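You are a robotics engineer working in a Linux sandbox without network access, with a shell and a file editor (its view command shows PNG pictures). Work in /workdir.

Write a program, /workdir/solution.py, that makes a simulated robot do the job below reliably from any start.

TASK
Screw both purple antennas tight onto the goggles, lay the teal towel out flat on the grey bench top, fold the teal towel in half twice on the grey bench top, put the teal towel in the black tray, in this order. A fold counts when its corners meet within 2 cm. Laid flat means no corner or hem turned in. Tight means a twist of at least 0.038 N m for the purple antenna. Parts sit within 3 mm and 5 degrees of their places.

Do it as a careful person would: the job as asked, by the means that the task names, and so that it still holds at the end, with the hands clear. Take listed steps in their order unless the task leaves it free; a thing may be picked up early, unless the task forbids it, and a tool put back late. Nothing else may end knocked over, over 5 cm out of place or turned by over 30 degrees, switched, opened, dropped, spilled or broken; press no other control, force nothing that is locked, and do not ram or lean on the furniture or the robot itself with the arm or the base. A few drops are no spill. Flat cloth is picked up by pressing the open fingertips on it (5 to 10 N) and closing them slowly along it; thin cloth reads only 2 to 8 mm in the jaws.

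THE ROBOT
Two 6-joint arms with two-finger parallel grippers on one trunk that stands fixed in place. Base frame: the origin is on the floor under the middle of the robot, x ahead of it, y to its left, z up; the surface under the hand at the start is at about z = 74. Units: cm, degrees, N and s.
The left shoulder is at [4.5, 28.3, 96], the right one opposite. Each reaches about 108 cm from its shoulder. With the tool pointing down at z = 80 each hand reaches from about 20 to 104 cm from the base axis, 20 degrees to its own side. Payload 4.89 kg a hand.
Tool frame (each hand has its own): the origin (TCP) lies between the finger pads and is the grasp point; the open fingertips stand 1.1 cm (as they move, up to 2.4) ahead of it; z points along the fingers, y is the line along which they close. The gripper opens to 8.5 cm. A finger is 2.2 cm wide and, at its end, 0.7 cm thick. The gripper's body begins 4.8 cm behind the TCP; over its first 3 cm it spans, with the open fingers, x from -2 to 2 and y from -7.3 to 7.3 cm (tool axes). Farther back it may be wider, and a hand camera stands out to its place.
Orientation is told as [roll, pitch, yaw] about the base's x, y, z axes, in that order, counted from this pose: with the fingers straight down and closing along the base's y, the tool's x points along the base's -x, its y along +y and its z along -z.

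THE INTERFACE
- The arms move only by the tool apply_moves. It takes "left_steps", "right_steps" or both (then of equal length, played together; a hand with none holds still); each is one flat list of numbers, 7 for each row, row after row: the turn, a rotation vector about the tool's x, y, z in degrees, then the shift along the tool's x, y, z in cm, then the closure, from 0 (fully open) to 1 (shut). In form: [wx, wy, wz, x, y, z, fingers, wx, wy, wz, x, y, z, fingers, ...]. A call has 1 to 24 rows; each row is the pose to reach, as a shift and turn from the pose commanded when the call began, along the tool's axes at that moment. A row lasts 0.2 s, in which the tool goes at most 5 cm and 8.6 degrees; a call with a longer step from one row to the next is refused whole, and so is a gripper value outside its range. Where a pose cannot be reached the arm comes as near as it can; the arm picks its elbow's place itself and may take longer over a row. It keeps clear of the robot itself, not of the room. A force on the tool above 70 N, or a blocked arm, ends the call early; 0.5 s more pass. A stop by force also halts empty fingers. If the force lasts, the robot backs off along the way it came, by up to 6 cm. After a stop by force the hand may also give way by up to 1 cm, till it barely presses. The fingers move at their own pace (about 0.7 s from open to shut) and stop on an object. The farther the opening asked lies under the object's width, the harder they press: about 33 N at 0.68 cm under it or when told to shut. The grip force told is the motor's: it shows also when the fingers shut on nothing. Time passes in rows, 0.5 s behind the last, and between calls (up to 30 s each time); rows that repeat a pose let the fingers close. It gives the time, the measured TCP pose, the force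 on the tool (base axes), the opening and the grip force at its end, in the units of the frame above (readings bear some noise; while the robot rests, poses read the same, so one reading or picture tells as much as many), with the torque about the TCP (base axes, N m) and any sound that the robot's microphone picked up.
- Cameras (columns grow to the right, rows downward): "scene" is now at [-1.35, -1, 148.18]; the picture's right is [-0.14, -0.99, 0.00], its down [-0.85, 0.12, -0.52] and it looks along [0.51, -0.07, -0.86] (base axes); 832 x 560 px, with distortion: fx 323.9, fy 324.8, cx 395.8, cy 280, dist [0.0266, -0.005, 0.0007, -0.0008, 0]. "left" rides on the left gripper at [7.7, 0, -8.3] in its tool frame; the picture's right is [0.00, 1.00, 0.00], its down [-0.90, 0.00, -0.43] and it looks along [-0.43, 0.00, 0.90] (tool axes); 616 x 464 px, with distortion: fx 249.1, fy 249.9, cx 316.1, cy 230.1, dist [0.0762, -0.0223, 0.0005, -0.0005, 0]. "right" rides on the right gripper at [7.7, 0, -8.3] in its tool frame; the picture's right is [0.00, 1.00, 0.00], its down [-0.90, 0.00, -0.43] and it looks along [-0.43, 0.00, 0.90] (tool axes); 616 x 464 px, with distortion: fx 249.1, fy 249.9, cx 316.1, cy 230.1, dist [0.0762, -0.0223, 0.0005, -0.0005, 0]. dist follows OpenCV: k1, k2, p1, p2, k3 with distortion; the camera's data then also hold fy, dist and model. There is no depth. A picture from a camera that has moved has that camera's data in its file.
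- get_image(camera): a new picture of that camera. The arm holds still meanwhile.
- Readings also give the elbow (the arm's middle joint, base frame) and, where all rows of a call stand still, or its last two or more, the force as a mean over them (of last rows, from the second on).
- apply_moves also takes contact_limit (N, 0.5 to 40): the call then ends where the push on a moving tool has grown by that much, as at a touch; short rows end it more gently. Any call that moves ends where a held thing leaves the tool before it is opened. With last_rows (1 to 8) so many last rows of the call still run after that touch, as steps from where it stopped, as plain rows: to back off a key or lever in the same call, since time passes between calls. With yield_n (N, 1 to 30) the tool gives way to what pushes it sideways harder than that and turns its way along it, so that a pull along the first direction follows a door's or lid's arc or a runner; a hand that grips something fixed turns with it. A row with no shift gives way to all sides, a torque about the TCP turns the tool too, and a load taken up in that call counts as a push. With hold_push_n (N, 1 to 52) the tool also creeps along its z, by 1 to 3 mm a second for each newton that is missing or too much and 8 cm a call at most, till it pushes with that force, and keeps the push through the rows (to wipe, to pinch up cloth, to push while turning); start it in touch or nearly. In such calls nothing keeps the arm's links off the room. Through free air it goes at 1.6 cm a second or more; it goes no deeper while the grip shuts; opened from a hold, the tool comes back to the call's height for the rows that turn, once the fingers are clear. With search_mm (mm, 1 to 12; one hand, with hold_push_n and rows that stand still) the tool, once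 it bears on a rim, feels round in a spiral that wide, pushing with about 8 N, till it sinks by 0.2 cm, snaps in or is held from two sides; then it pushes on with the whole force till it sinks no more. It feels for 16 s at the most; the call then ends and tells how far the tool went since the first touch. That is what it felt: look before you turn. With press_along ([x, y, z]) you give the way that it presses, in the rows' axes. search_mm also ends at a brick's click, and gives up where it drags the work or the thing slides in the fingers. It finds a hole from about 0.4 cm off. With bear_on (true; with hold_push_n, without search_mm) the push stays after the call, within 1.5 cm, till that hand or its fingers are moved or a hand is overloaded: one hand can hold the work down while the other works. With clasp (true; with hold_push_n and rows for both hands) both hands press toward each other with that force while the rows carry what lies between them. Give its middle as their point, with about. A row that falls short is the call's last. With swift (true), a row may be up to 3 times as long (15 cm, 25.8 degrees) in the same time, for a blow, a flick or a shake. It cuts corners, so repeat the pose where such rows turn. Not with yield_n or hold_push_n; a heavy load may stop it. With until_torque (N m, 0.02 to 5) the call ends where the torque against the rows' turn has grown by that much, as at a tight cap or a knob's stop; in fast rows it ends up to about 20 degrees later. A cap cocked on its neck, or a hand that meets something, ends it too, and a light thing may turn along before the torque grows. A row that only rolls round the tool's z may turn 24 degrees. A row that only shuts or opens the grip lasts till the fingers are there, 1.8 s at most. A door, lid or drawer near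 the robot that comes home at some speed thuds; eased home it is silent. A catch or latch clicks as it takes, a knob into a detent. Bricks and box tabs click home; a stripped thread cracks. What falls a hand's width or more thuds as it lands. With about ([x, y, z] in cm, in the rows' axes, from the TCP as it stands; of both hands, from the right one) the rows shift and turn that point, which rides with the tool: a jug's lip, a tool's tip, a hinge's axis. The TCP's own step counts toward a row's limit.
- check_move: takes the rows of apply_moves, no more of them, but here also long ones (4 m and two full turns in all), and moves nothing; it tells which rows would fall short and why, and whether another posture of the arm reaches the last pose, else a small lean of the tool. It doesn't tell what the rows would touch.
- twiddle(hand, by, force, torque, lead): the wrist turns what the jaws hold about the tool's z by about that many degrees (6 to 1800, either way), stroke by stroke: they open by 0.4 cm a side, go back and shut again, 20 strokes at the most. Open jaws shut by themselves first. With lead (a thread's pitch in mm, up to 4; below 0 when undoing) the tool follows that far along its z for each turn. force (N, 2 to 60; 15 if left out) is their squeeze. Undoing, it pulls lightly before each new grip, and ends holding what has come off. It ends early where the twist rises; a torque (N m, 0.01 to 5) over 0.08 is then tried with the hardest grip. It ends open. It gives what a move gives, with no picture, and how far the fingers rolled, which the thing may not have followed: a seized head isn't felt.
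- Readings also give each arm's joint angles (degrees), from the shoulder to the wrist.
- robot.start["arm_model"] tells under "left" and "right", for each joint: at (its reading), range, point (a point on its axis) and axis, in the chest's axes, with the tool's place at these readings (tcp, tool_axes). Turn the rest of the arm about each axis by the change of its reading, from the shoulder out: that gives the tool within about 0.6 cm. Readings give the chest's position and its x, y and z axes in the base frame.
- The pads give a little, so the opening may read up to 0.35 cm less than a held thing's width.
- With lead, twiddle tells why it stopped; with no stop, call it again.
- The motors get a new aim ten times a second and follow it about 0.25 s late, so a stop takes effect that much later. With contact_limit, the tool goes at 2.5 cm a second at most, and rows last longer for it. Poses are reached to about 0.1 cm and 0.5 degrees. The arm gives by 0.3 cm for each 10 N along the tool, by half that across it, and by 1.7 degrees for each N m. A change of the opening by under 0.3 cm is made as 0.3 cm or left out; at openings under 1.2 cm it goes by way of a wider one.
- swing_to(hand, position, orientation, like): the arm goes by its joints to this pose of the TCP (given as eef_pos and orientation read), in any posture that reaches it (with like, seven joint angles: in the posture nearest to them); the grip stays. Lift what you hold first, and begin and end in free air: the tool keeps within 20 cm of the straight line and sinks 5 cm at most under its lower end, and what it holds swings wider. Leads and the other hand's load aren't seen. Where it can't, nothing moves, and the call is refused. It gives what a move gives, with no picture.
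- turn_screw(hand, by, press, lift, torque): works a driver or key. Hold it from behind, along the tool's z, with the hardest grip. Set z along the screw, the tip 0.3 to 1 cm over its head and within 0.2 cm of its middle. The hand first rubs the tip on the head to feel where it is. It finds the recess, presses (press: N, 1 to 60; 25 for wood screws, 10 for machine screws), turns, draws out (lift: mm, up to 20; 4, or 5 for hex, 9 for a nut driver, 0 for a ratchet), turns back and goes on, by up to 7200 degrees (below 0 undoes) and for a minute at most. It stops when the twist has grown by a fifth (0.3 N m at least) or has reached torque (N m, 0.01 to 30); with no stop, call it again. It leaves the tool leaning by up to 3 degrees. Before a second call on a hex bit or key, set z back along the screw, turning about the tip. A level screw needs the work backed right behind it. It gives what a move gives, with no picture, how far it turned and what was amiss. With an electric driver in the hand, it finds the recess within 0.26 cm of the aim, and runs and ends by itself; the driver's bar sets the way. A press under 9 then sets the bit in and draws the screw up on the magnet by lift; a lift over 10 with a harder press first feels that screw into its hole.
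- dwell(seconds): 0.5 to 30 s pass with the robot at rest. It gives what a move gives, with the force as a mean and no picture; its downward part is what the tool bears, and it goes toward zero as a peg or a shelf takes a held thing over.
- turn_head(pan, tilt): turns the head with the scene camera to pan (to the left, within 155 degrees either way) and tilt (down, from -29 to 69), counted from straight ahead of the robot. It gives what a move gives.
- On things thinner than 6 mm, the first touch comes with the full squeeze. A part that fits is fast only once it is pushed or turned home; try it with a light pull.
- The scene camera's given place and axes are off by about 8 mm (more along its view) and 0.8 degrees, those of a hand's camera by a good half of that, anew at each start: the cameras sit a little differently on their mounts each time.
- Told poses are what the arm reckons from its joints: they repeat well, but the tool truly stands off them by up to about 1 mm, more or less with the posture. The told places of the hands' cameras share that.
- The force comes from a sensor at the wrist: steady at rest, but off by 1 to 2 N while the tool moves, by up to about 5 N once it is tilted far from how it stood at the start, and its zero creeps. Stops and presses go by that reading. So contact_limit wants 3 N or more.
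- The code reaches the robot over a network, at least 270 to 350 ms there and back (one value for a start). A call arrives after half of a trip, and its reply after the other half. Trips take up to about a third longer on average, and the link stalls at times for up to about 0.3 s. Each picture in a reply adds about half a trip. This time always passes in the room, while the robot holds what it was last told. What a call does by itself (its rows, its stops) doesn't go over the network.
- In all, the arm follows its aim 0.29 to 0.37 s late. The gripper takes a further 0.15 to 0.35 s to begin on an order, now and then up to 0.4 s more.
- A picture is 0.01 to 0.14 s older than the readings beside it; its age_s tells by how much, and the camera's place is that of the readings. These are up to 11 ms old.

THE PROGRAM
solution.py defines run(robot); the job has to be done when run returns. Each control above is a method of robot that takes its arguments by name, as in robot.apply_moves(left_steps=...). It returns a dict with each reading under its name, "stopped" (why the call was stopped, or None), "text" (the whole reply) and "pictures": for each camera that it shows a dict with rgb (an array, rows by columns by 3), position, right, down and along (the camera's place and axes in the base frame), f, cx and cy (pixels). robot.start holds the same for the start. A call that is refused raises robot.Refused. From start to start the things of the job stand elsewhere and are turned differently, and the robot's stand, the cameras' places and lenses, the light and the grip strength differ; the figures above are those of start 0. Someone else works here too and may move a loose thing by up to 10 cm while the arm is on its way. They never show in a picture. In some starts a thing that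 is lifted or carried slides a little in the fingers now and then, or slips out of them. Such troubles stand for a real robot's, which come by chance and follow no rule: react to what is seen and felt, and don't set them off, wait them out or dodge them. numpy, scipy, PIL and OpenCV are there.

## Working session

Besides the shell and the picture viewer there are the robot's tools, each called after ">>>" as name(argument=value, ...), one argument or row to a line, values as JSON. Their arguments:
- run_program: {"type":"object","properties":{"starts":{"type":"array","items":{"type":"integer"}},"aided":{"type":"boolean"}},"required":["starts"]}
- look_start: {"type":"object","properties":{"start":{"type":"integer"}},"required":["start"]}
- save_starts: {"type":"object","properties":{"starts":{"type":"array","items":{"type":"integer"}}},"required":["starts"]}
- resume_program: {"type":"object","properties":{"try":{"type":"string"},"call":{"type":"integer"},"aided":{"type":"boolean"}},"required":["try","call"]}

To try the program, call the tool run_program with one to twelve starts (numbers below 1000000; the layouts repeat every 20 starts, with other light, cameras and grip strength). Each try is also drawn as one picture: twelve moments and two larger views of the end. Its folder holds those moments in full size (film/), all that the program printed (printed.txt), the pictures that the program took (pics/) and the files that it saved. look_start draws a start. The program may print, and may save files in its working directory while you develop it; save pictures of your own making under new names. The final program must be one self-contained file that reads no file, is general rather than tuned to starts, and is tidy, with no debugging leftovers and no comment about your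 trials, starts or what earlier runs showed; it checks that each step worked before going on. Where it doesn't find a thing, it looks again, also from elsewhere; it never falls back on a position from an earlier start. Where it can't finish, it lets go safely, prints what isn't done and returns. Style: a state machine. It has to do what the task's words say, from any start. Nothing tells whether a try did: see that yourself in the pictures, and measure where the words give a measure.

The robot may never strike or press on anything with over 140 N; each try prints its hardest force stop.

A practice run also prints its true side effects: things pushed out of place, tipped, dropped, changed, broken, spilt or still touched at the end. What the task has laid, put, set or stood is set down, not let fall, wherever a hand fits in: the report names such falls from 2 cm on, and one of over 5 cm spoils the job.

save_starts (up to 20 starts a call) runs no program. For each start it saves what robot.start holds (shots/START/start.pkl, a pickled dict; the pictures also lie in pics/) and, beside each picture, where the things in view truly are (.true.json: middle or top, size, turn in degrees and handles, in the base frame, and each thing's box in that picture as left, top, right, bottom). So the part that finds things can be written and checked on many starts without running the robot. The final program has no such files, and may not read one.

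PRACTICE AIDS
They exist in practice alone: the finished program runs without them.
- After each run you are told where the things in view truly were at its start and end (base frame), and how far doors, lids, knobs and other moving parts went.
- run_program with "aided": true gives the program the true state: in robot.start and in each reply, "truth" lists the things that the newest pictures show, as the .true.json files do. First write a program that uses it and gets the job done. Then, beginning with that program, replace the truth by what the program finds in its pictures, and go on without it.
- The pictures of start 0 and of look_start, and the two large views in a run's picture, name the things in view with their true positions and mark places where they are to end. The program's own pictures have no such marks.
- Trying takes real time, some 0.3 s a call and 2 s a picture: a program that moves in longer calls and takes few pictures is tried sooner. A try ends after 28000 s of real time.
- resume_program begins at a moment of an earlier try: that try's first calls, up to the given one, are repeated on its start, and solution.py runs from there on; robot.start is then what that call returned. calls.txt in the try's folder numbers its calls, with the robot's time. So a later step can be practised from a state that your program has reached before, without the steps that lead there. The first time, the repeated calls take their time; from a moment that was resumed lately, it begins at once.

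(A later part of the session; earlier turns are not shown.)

>>> run_program(
  starts=[3,10,11,13,15,16,17,9,1,0,7,6],
  aided=true,
)

```text
start 3: the program ran to its end; ended at 277 s after 129 calls; force stops 1, the hardest at 70 N; side effects: none; picture: runs/046_start3/film.png
truly, at the start (base frame, cm): video goggles middle [45.1, -24.2, 76.6], turned 64.0 degrees; purple antenna middle [64.5, -30.9, 74.8], turned -63.0 degrees; purple antenna middle [68.3, -25.8, 74.8], turned 150.0 degrees; teal towel middle [61.2, -1.1, 76.6], its own corners [[60.4, 1.2, 74.3], [52.7, -9.6, 74.7], [68.4, -9.6, 74.8], [55.0, 10.9, 76.0]], 23% lying open; grey bench top top [64.9, 16.0, 74.0], turned -90.0 degrees; black tray top [48.9, -51.8, 74.4], turned -90.0 degrees; antenna holder middle [58.9, -29.0, 74.9], turned -90.0 degrees; black tray middle [48.9, -51.8, 75.7], turned -90.0 degrees
truly, at the end (base frame, cm): video goggles middle [45.1, -24.2, 76.6], turned 64.0 degrees; purple antenna middle [64.5, -30.9, 74.8], turned -63.0 degrees; purple antenna middle [68.3, -25.8, 74.8], turned 150.0 degrees; teal towel middle [52.4, 15.6, 74.3], its own corners [[40.1, 37.4, 74.3], [68.9, 36.4, 74.3], [66.6, -5.6, 75.0], [37.3, -6.1, 74.3]], 97% lying open; grey bench top top [64.9, 16.0, 74.0], turned -90.0 degrees; antenna holder middle [58.9, -29.0, 74.9], turned -90.0 degrees; orange club t-shirt middle [82.8, 77.1, 77.5], its own corners (two of the hem, then the upper outer ends) [[74.7, 77.5, 74.2], [82.3, 79.3, 74.1], [84.4, 67.2, 74.1], [76.7, 84.3, 74.3]], the middle of its top edge [91.9, 71.8, 74.2], 17% lying open
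slow

start 10: the program ran to its end; ended at 244 s after 117 calls; force stops 0; side effects: pit towel is still touched; picture: runs/046_start10/film.png
truly, at the start (base frame, cm): video goggles middle [47.6, -18.3, 76.6], turned -73.0 degrees; purple antenna middle [70.5, -28.8, 74.8], turned 92.0 degrees; purple antenna middle [62.9, -32.0, 74.8], turned -2.0 degrees; teal towel middle [59.3, 8.0, 76.6], its own corners [[56.9, 11.1, 74.3], [52.6, -2.2, 74.7], [64.9, 13.5, 74.4], [52.4, 19.3, 74.3]], 25% lying open; grey bench top top [69.9, 21.0, 74.0], turned -90.0 degrees; black tray top [53.9, -46.8, 74.4], turned -90.0 degrees; antenna holder middle [63.9, -24.0, 74.9], turned -90.0 degrees; black tray middle [53.9, -46.8, 75.7], turned -90.0 degrees
truly, at the end (base frame, cm): video goggles middle [47.6, -18.3, 76.6], turned -73.0 degrees; purple antenna middle [70.5, -28.8, 74.8], turned 92.0 degrees; purple antenna middle [62.9, -32.0, 74.8], turned -2.0 degrees; teal towel middle [60.7, 19.4, 76.2], its own corners [[52.0, 6.9, 81.0], [50.1, 33.6, 74.6], [49.8, 32.9, 74.3], [51.7, 5.5, 80.6]], 41% lying open; grey bench top top [69.9, 21.0, 74.0], turned -90.0 degrees; antenna holder middle [63.9, -24.0, 74.9], turned -90.0 degrees
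setback 1 a move was stopped: the arm fell short

start 11: the program ran to its end; ended at 214 s after 110 calls; force stops 0; side effects: pit towel is still touched; picture: runs/046_start11/film.png
truly, at the start (base frame, cm): video goggles middle [46.4, -28.5, 76.6], turned -39.0 degrees; purple antenna middle [67.4, -41.8, 74.8], turned 39.0 degrees; purple antenna middle [60.3, -33.3, 74.8], turned 178.0 degrees; teal towel middle [56.3, -2.4, 76.4], its own corners [[55.4, 1.5, 74.3], [49.9, -11.6, 74.5], [63.7, -10.6, 77.6], [49.2, 11.2, 74.3]], 25% lying open; grey bench top top [69.9, 11.0, 74.0], turned -90.0 degrees; black tray top [53.9, -56.8, 74.4], turned -90.0 degrees; antenna holder middle [63.9, -34.0, 74.9], turned -90.0 degrees; black tray middle [53.9, -56.8, 75.7], turned -90.0 degrees
truly, at the end (base frame, cm): video goggles middle [46.4, -28.5, 76.6], turned -39.0 degrees; purple antenna middle [60.3, -33.3, 74.8], turned 178.0 degrees; teal towel middle [60.8, 19.9, 77.0], its own corners [[51.2, 8.1, 84.7], [49.9, 33.7, 74.9], [50.0, 33.2, 74.3], [50.7, 7.7, 84.1]], 42% lying open; grey bench top top [69.9, 11.0, 74.0], turned -90.0 degrees; antenna holder middle [63.9, -34.0, 74.9], turned -90.0 degrees
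setback 1 a move was stopped: the arm fell short

start 13: the program ran to its end; ended at 220 s after 109 calls; force stops 1, the hardest at 70 N; side effects: pit towel is still touched; picture: runs/046_start13/film.png
truly, at the start (base frame, cm): video goggles middle [43.9, -18.8, 76.6], turned 122.0 degrees; purple antenna middle [66.5, -29.8, 74.8], turned 18.0 degrees; purple antenna middle [67.0, -21.3, 74.8], turned 93.0 degrees; teal towel middle [55.8, 8.0, 76.5], its own corners [[54.5, 11.2, 74.3], [48.4, -1.1, 74.6], [63.2, -0.5, 75.5], [49.0, 21.0, 74.3]], 25% lying open; grey bench top top [64.9, 21.0, 74.0], turned -90.0 degrees; black tray top [48.9, -46.8, 74.4], turned -90.0 degrees; antenna holder middle [58.9, -24.0, 74.9], turned -90.0 degrees; black tray middle [48.9, -46.8, 75.7], turned -90.0 degrees
truly, at the end (base frame, cm): video goggles middle [43.9, -18.8, 76.6], turned 122.0 degrees; purple antenna middle [66.5, -29.8, 74.8], turned 18.0 degrees; purple antenna middle [67.0, -21.3, 74.8], turned 93.0 degrees; teal towel middle [61.2, 18.7, 77.0], its own corners [[53.3, 7.4, 85.4], [49.4, 31.8, 74.7], [49.3, 31.1, 74.3], [52.9, 6.1, 85.0]], 42% lying open; grey bench top top [64.9, 21.0, 74.0], turned -90.0 degrees; antenna holder middle [58.9, -24.0, 74.9], turned -90.0 degrees
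setback 1 a move was stopped: the arm fell short

start 15: the program ran to its end; ended at 312 s after 149 calls; force stops 0; side effects: pit towel is still touched; picture: runs/046_start15/film.png
truly, at the start (base frame, cm): video goggles middle [31.9, -14.1, 76.6], turned 59.0 degrees; purple antenna middle [37.7, -31.7, 74.8], turned -1.0 degrees; purple antenna middle [30.6, -32.5, 74.8], turned 91.0 degrees; teal towel middle [50.1, 7.8, 76.4], its own corners [[48.9, 10.1, 74.3], [41.2, -0.4, 74.9], [56.9, -1.1, 77.0], [43.2, 17.7, 74.3]], 25% lying open; grey bench top top [54.9, 21.0, 74.0], turned -90.0 degrees; black tray top [38.9, -46.8, 74.4], turned -90.0 degrees; antenna holder middle [48.9, -24.0, 74.9], turned -90.0 degrees; black tray middle [38.9, -46.8, 75.7], turned -90.0 degrees
truly, at the end (base frame, cm): video goggles middle [31.9, -14.1, 76.6], turned 59.0 degrees; purple antenna middle [30.6, -32.5, 74.8], turned 91.0 degrees; teal towel middle [60.7, 21.9, 77.4], its own corners [[49.0, 10.6, 83.3], [50.6, 35.2, 74.6], [50.5, 35.8, 75.4], [51.0, 12.1, 85.7]], 41% lying open; grey bench top top [54.9, 21.0, 74.0], turned -90.0 degrees
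setback 1 a move was stopped: the arm fell short

start 16: the program ran to its end; ended at 325 s after 163 calls; force stops 2, the hardest at 70 N; side effects: pit towel is still touched; picture: runs/046_start16/film.png
truly, at the start (base frame, cm): video goggles middle [39.0, -25.7, 76.6], turned 105.0 degrees; purple antenna middle [56.0, -24.4, 74.8], turned -120.0 degrees; purple antenna middle [48.7, -41.6, 74.8], turned 94.0 degrees; teal towel middle [45.8, -9.3, 76.7], its own corners [[45.2, -7.4, 74.3], [36.9, -17.2, 74.8], [54.7, -9.9, 76.0], [40.6, 4.2, 74.3]], 23% lying open; grey bench top top [59.9, 11.0, 74.0], turned -90.0 degrees; black tray top [43.9, -56.8, 74.4], turned -90.0 degrees; black tray middle [43.9, -56.8, 75.7], turned -90.0 degrees; antenna holder middle [53.9, -34.0, 74.9], turned -90.0 degrees
truly, at the end (base frame, cm): video goggles middle [39.0, -25.7, 76.6], turned 105.0 degrees; purple antenna middle [56.0, -24.4, 74.8], turned -120.0 degrees; purple antenna middle [48.7, -41.6, 74.8], turned 94.0 degrees; teal towel middle [61.5, 15.1, 76.5], its own corners [[54.2, 1.8, 82.9], [49.8, 27.2, 74.9], [49.4, 27.0, 74.3], [55.1, 3.4, 80.0]], 40% lying open; antenna holder middle [53.9, -34.0, 74.9], turned -90.0 degrees
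setback 1 a move was stopped: the arm fell short

start 17: the program ran to its end; ended at 219 s after 108 calls; force stops 0; side effects: pit towel is still touched; picture: runs/046_start17/film.png
truly, at the start (base frame, cm): video goggles middle [35.4, -25.6, 76.6], turned 1.0 degrees; purple antenna middle [46.6, -14.6, 74.8], turned 60.0 degrees; purple antenna middle [57.6, -21.0, 74.8], turned 7.0 degrees; teal towel middle [53.0, -1.1, 76.6], its own corners [[52.4, 1.2, 74.3], [44.0, -9.0, 74.7], [60.8, -0.2, 75.3], [49.3, 14.2, 74.3]], 25% lying open; grey bench top top [59.9, 21.0, 74.0], turned -90.0 degrees; black tray top [43.9, -46.8, 74.4], turned -90.0 degrees; antenna holder middle [53.9, -24.0, 74.9], turned -90.0 degrees; black tray middle [43.9, -46.8, 75.7], turned -90.0 degrees
truly, at the end (base frame, cm): video goggles middle [35.4, -25.6, 76.6], turned 1.0 degrees; purple antenna middle [46.6, -14.6, 74.8], turned 60.0 degrees; purple antenna middle [57.6, -21.0, 74.8], turned 7.0 degrees; teal towel middle [62.0, 17.9, 76.8], its own corners [[50.6, 30.5, 74.3], [53.2, 4.9, 84.2], [53.3, 5.8, 84.1], [50.8, 31.4, 74.6]], 42% lying open; grey bench top top [59.9, 21.0, 74.0], turned -90.0 degrees; antenna holder middle [53.9, -24.0, 74.9], turned -90.0 degrees
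setback 1 a move was stopped: the arm fell short

start 9: the program ran to its end; ended at 182 s after 90 calls; force stops 0; side effects: pit towel is still touched; picture: runs/046_start9/film.png
truly, at the start (base frame, cm): video goggles middle [41.3, -12.8, 76.6], turned 125.0 degrees; purple antenna middle [65.5, -11.7, 74.8], turned -101.0 degrees; purple antenna middle [65.2, -23.1, 74.8], turned -47.0 degrees; teal towel middle [59.8, 7.8, 76.5], its own corners [[59.6, 10.8, 74.3], [50.8, 0.2, 74.6], [67.2, 10.9, 75.0], [56.1, 22.1, 74.3]], 24% lying open; grey bench top top [64.9, 26.0, 74.0], turned -90.0 degrees; black tray top [48.9, -41.8, 74.4], turned -90.0 degrees; antenna holder middle [58.9, -19.0, 74.9], turned -90.0 degrees; black tray middle [48.9, -41.8, 75.7], turned -90.0 degrees
truly, at the end (base frame, cm): video goggles middle [41.3, -12.8, 76.6], turned 125.0 degrees; purple antenna middle [65.5, -11.7, 74.8], turned -101.0 degrees; purple antenna middle [65.2, -23.1, 74.8], turned -47.0 degrees; teal towel middle [60.4, 19.3, 76.8], its own corners [[51.9, 7.7, 85.6], [49.5, 32.8, 75.1], [49.8, 32.4, 74.3], [51.5, 6.0, 83.4]], 41% lying open; grey bench top top [64.9, 26.0, 74.0], turned -90.0 degrees; antenna holder middle [58.9, -19.0, 74.9], turned -90.0 degrees
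setback 1 a move was stopped: the arm fell short

start 1: the program ran to its end; ended at 254 s after 120 calls; force stops 0; side effects: pit towel is still touched; picture: runs/046_start1/film.png
truly, at the start (base frame, cm): video goggles middle [41.7, -35.2, 76.6], turned 88.0 degrees; purple antenna middle [50.4, -43.4, 74.8], turned 168.0 degrees; purple antenna middle [33.3, -27.5, 74.8], turned -95.0 degrees; teal towel middle [51.1, -10.5, 76.5], its own corners [[49.5, -8.0, 74.3], [43.7, -19.6, 74.9], [57.8, -6.9, 74.3], [43.0, 0.7, 74.3]], 24% lying open; grey bench top top [59.9, 11.0, 74.0], turned -90.0 degrees; black tray top [43.9, -56.8, 74.4], turned -90.0 degrees; antenna holder middle [53.9, -34.0, 74.9], turned -90.0 degrees; black tray middle [43.9, -56.8, 75.7], turned -90.0 degrees
truly, at the end (base frame, cm): video goggles middle [41.7, -35.2, 76.6], turned 88.0 degrees; purple antenna middle [33.3, -27.5, 74.8], turned -95.0 degrees; teal towel middle [60.3, 20.8, 77.2], its own corners [[49.4, 8.9, 83.7], [50.3, 34.1, 74.6], [50.1, 34.7, 75.4], [50.8, 9.8, 85.3]], 40% lying open; grey bench top top [59.9, 11.0, 74.0], turned -90.0 degrees
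setback 1 a move was stopped: the arm fell short

start 0: the program ran to its end; ended at 228 s after 115 calls; force stops 0; side effects: pit towel is still touched; picture: runs/046_start0/film.png
truly, at the start (base frame, cm): video goggles middle [31.5, -10.3, 76.6], turned 123.0 degrees; purple antenna middle [56.8, -22.8, 74.8], turned 45.0 degrees; purple antenna middle [51.7, -28.4, 74.8], turned 152.0 degrees; teal towel middle [47.5, 4.2, 76.1], its own corners [[45.8, 6.1, 74.3], [38.9, -5.5, 74.7], [64.9, 5.4, 74.3], [40.1, 15.3, 75.2]], 32% lying open; grey bench top top [54.9, 26.0, 74.0], turned -90.0 degrees; black tray top [38.9, -41.8, 74.4], turned -90.0 degrees; antenna holder middle [48.9, -19.0, 74.9], turned -90.0 degrees; black tray middle [38.9, -41.8, 75.7], turned -90.0 degrees
truly, at the end (base frame, cm): video goggles middle [31.5, -10.3, 76.6], turned 123.0 degrees; purple antenna middle [56.8, -22.8, 74.8], turned 45.0 degrees; teal towel middle [60.7, 18.4, 77.4], its own corners [[49.5, 31.3, 75.4], [51.9, 6.9, 85.5], [52.0, 6.5, 85.9], [49.2, 30.4, 74.3]], 41% lying open; grey bench top top [54.9, 26.0, 74.0], turned -90.0 degrees; antenna holder middle [48.9, -19.0, 74.9], turned -90.0 degrees
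setback 1 a move was stopped: the arm fell short

start 7: the program ran to its end; ended at 216 s after 106 calls; force stops 0; side effects: pit towel is still touched; picture: runs/046_start7/film.png
truly, at the start (base frame, cm): video goggles middle [40.3, -16.4, 76.6], turned -66.0 degrees; purple antenna middle [61.2, -15.4, 74.8], turned -148.0 degrees; purple antenna middle [63.6, -30.1, 74.8], turned 36.0 degrees; teal towel middle [56.4, -2.0, 76.4], its own corners [[54.9, 0.9, 74.3], [48.9, -10.9, 75.0], [63.9, -0.2, 74.3], [48.6, 9.6, 74.3]], 24% lying open; grey bench top top [64.9, 21.0, 74.0], turned -90.0 degrees; black tray top [48.9, -46.8, 74.4], turned -90.0 degrees; antenna holder middle [58.9, -24.0, 74.9], turned -90.0 degrees; black tray middle [48.9, -46.8, 75.7], turned -90.0 degrees
truly, at the end (base frame, cm): video goggles middle [40.3, -16.4, 76.6], turned -66.0 degrees; purple antenna middle [61.2, -15.4, 74.8], turned -148.0 degrees; purple antenna middle [63.6, -30.1, 74.8], turned 36.0 degrees; teal towel middle [60.1, 21.2, 76.8], its own corners [[50.5, 9.9, 83.7], [49.3, 35.4, 74.9], [49.9, 34.6, 74.3], [51.6, 8.9, 84.6]], 41% lying open; grey bench top top [64.9, 21.0, 74.0], turned -90.0 degrees; antenna holder middle [58.9, -24.0, 74.9], turned -90.0 degrees
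setback 1 a move was stopped: the arm fell short

start 6: the program ran to its end; ended at 248 s after 123 calls; force stops 0; side effects: pit towel is still touched; picture: runs/046_start6/film.png
truly, at the start (base frame, cm): video goggles middle [35.1, -13.2, 76.6], turned -1.0 degrees; purple antenna middle [56.4, -17.9, 74.8], turned -121.0 degrees; purple antenna middle [54.5, -13.9, 74.8], turned -132.0 degrees; teal towel middle [47.1, 2.4, 76.3], its own corners [[46.2, 4.3, 74.3], [39.3, -5.7, 74.6], [57.4, -4.8, 77.1], [40.4, 15.1, 74.3]], 24% lying open; grey bench top top [54.9, 26.0, 74.0], turned -90.0 degrees; black tray top [38.9, -41.8, 74.4], turned -90.0 degrees; antenna holder middle [48.9, -19.0, 74.9], turned -90.0 degrees; black tray middle [38.9, -41.8, 75.7], turned -90.0 degrees
truly, at the end (base frame, cm): video goggles middle [35.1, -13.2, 76.6], turned -1.0 degrees; purple antenna middle [56.4, -17.9, 74.8], turned -121.0 degrees; purple antenna middle [54.5, -13.9, 74.8], turned -132.0 degrees; teal towel middle [60.4, 19.3, 77.5], its own corners [[50.5, 6.3, 84.2], [49.4, 31.9, 74.3], [49.0, 32.4, 75.2], [51.2, 7.6, 85.2]], 41% lying open; grey bench top top [54.9, 26.0, 74.0], turned -90.0 degrees; antenna holder middle [48.9, -19.0, 74.9], turned -90.0 degrees
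setback 1 a move was stopped: the arm fell short
```

```bash
cd /workdir; for s in 3 10 11 13 15 16 17 9 1 0 7 6; do echo "== $s"; grep -E "^(START|GRIP|HANG|UNDER|  under|FOLD2|SGRIP|NOOK|JIG|SETB)" runs/046_start$s/log.txt | sed -E 's/ \(0\.[0-9]+, [0-9.]+\) F.*//' | cut -c1-130; done
```

```text
== 3
SETBACK a move was stopped: stopped in row 7 (left hand): the held thing left the tool; the commanded pose is now the measured one
== 10
START C(-0.5 -0.2 0.3) D(0.1 0.2 0.6) B(-28.9 0.7 0.9) A(-30.2 0.3 0.3) max 30.3
GRIP C(-1.6 -0.4 0.3) D(-0.8 -0.1 0.6) B(-28.5 1.5 3.3) A(-29.8 1.2 2.6) max 29.1
SETBACK a move was stopped: the arm fell short t 243.4 [69.34, 7.34, 82.66] [-5.8, -5.1, -43.6] F [-0.3, 0.4, -0.3] w 0.60 gf 7.9 
== 11
START C(-0.3 -0.1 0.3) D(-0.1 -0.1 0.9) B(-29.2 0.3 0.9) A(-30.1 -0.0 0.3) max 30.0
GRIP C(-1.5 -0.6 0.3) D(-1.0 -0.8 0.9) B(-28.8 0.6 3.8) A(-29.3 0.4 3.1) max 28.3
SETBACK a move was stopped: the arm fell short t 213.2 [71.94, 8.4, 86.38] [-10.1, -8.0, -43.6] F [-0.5, 0.2, 0.7] w 0.23 gf 36.2 
== 13
START C(-0.5 0.1 0.3) D(-0.0 0.4 0.7) B(-29.0 0.5 0.9) A(-30.0 0.2 0.4) max 30.0
GRIP C(-1.4 -0.2 0.3) D(-0.7 -0.1 0.7) B(-28.2 1.8 5.1) A(-29.1 1.4 4.4) max 28.5
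SETBACK a move was stopped: the arm fell short t 219.8 [72.68, 7.9, 86.35] [-12.7, -9.7, -39.7] F [-0.4, 0.3, -0.8] w 0.41 gf 4.8 
== 15
START C(-0.1 0.1 0.7) D(0.0 -0.0 1.9) B(-28.6 -0.0 1.4) A(-30.0 0.2 0.3) max 30.0
GRIP C(-1.8 -0.5 0.5) D(-1.1 -0.6 1.3) B(-28.1 1.7 5.8) A(-28.9 0.2 2.7) max 27.7
SETBACK a move was stopped: the arm fell short t 311.3 [70.07, 9.73, 86.33] [-10.2, -8.4, -48.9] F [-2.8, 0.0, -0.2] w 0.48 gf 5.2
== 16
SETBACK a move was stopped: stopped in row 13 (left hand): the held thing left the tool; the commanded pose is now the measured on
START C(-0.3 -0.0 0.3) D(-0.4 0.5 1.0) B(-26.6 1.2 1.1) A(-27.6 2.1 0.3) max 27.4
GRIP C(-1.5 -0.2 0.3) D(-1.3 0.2 0.9) B(-28.4 1.4 5.1) A(-26.5 2.8 2.8) max 27.2
SETBACK a move was stopped: the arm fell short t 324.1 [69.91, 3.81, 82.72] [-6.4, -4.7, -39.1] F [-2.3, 0.0, -0.8] w 0.72 gf 10.3
== 17
START C(-1.0 -0.1 0.3) D(-0.2 0.4 0.7) B(-28.2 -0.8 1.5) A(-30.9 0.0 0.4) max 30.7
GRIP C(-2.4 -0.5 0.3) D(-1.4 -0.3 0.6) B(-29.2 0.9 4.5) A(-30.0 0.7 4.4) max 28.6
SETBACK a move was stopped: the arm fell short t 218.7 [72.43, 6.52, 84.51] [-7.5, -6.0, -40.9] F [-1.6, 0.0, -0.9] w 0.25 gf 30.0
== 9
START C(-0.8 -0.3 0.3) D(-0.2 -0.3 1.1) B(-28.9 -0.6 0.8) A(-30.5 0.0 0.3) max 30.3
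GRIP C(-1.6 -0.6 0.3) D(-1.2 -0.9 1.0) B(-28.9 0.8 5.7) A(-29.7 0.7 3.5) max 28.6
SETBACK a move was stopped: the arm fell short t 180.8 [71.37, 8.05, 86.45] [-12.4, -10.1, -42.4] F [-0.9, 0.0, -0.9] w 0.20 gf 35
== 1
START C(-0.4 0.7 0.7) D(-0.0 0.5 1.7) B(-28.4 0.3 1.4) A(-29.9 0.4 0.3) max 29.9
GRIP C(-1.6 0.3 0.6) D(-1.0 -0.0 1.3) B(-28.6 1.5 5.1) A(-28.9 0.5 2.8) max 27.9
SETBACK a move was stopped: the arm fell short t 253.3 [70.63, 9.09, 86.44] [-10.0, -8.1, -45.8] F [-2.5, -0.4, -1.2] w 0.25 gf 20
== 0
START C(-0.6 0.2 0.3) D(0.1 0.8 2.0) B(-28.1 -0.1 0.9) A(-30.2 0.3 0.3) max 30.3
GRIP C(-1.9 -0.2 0.3) D(-0.9 0.2 1.4) B(-28.5 1.1 5.3) A(-29.1 1.1 5.5) max 28.3
SETBACK a move was stopped: the arm fell short t 227.7 [71.41, 7.57, 86.35] [-12.1, -9.8, -41.0] F [-4.2, -1.2, -1.3] w 0.24 gf 33
== 7
START C(-0.3 0.0 0.3) D(0.1 -0.0 1.3) B(-28.4 -0.2 0.9) A(-30.2 -0.3 0.8) max 30.3
GRIP C(-1.9 -0.7 0.3) D(-1.1 -1.3 0.8) B(-28.5 0.6 3.6) A(-29.6 1.4 4.4) max 28.7
SETBACK a move was stopped: the arm fell short t 215.0 [70.89, 9.33, 86.4] [-10.1, -8.1, -45.6] F [0.2, 0.2, -0.2] w 0.25 gf 23.7 
== 6
START C(-0.3 0.4 0.4) D(0.0 0.2 1.9) B(-28.8 0.3 1.2) A(-30.0 0.5 0.3) max 30.0
GRIP C(-1.8 -0.3 0.3) D(-1.2 -0.8 1.2) B(-28.9 1.4 4.4) A(-29.8 0.9 2.8) max 28.7
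SETBACK a move was stopped: the arm fell short t 247.0 [71.12, 8.1, 86.35] [-12.2, -9.9, -43.7] F [-2.9, 0.4, 0.2] w 0.27 gf 22.8 
```

```bash
cd /workdir && ls src dev runs | head -150 && wc -l src/*.py && cat dev/e35.py
```

```text
dev:
base0.py
before_scene.py
build.sh
col.py
crop.py
e1.py
e10.py
e11.py
e12.py
e13.py
e14.py
e15.py
e16.py
e17.py
e18.py
e19.py
e2.py
e20.py
e21.py
e22.py
e23.py
e24.py
e25.py
e26.py
e27.py
e28.py
e29.py
e3.py
e30.py
e31.py
e32.py
e33.py
e34.py
e35.py
e4.py
e5.py
e6.py
e7.py
e8.py
e9.py
f2.py
f3.py
fix.py
g_towel_029.py
g_towel_032.py
g_towel_043.py
g_towel_045.py
g_towel_old.py
last.sh
lg.sh
load.py
lookpics.py
looks.py
mont.py
nth.py
pick.py
t1.py
t2.py
t3.py
t4.py
t5.py
t_mount.py
t_mount2.py
util.py

runs:
002_start0
003_start0
004_start0
005_start0
006_start0
006_start1
006_start2
006_start3
007_start0
007_start1
007_start2
007_start3
007_start4
007_start5
007_start6
007_start7
008_start0
008_start1
008_start10
008_start11
008_start2
008_start3
008_start4
008_start5
008_start6
008_start7
008_start8
008_start9
009_start0
009_start1
009_start12
009_start14
009_start17
009_start19
009_start2
009_start4
009_start6
009_start7
009_start8
009_start9
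010_start0
010_start1
010_start12
010_start14
010_start17
010_start19
010_start2
010_start4
010_start6
010_start7
010_start8
010_start9
011_start0
011_start1
011_start12
011_start14
011_start17
011_start19
011_start2
011_start4
011_start6
011_start7
011_start8
011_start9
012_start0
012_start1
012_start12
012_start14
012_start17
012_start19
012_start2
012_start4
012_start6
012_start7
012_start8
012_start9
013_start0
013_start1
013_start12
013_start14
013_start17
013_start19
013_start2
   82 src/a_head.py
  126 src/b_view.py
  169 src/c_arms.py
  151 src/d_cloth.py
  384 src/g_towel.py
  912 total
def recover(A, W):
    hs = [h for h in HANDS if W.holds(h)]
    if hs: A.play(A.paths({h: A.upright(h, at(A.aim[h].position, 79), A.yaw(h), 0) for h in hs}, 3))
    A.jaws(dict.fromkeys(HANDS, 5)); A.play(A.paths({h: A.aim[h].but(at(A.aim[h].position, max(95, A.aim[h].position[2]))) for h in HANDS}, 4))
def run(robot):
    global P
    A = Arms(robot); s0 = robot.start
    VAR = [3, 10, 11, 13, 15, 16, 17, 9, 1, 0, 7, 6].index(layout(s0))
    P = dict(s=(0.6, 1.1)[VAR // 6], bite=2.0, lean=(65, 80)[VAR % 2], depth=3.8, push=2.0)
    site = TrueSite(s0); W = TowelWork(A, site); log("variant", VAR, P, site.near, site.right)
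    calib(A, LEFT); calib(A, RIGHT)
    place = np.array(things(s0, "teal towel")[0]["centre"][:2]); stage = 0; lays = 0; fails = 0; by_hem = False
    for it in range(16):
        try:
            if A.reading["t"] > 270 and stage == 0: print("slow"); return
            t = W.look(place); f = t.frame(); place = np.array([site.near + 15, site.right + 22])
            log("STATE", stage, "t %.0f" % A.reading["t"], "sides", sides_of(f).round(1), "misfit %.1f creased %.1f area %.0f" % (t.misfit(f), t.creased(f), t.area), [round(h[0], 2) for h in t.long_hems()])
            if stage == 1:
                goal = W.fold_again(t); place = goal + (-7, 11); stage = 2; continue
            if stage == 2:
                W.square_up(W.stow(t, goal)); print("done", VAR); return
            if t.lies_flat() or (lays >= 2 and t.area > 1240):
                goal = W.fold_once(t); place = goal + (11, -15); stage = 1; continue
            if t.area > 1100 and lays < 3: W.lay_flat(*t.soundest_hem()); lays += 1; by_hem = False; continue
            hems = [h for h in t.long_hems() if h[0] > 0.6]
            if hems and not by_hem and lays < 3:
                best = max(hems, key=lambda h: h[0] - 0.01 * (abs(h[1].angle - 90) + abs(h[2].angle - 90)))
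                W.lay_flat(best[1], best[2]); lays += 1; by_hem = True; continue
            by_hem = False; lays = 0; W.open_heap(t)
        except Setback as e:
            log("SETBACK", e, brief(A, LEFT), brief(A, RIGHT)); A.view("scene"); fails += 1
            if fails > 2 or stage: print("setback", stage, str(e)[:40]); return
            recover(A, W)
```

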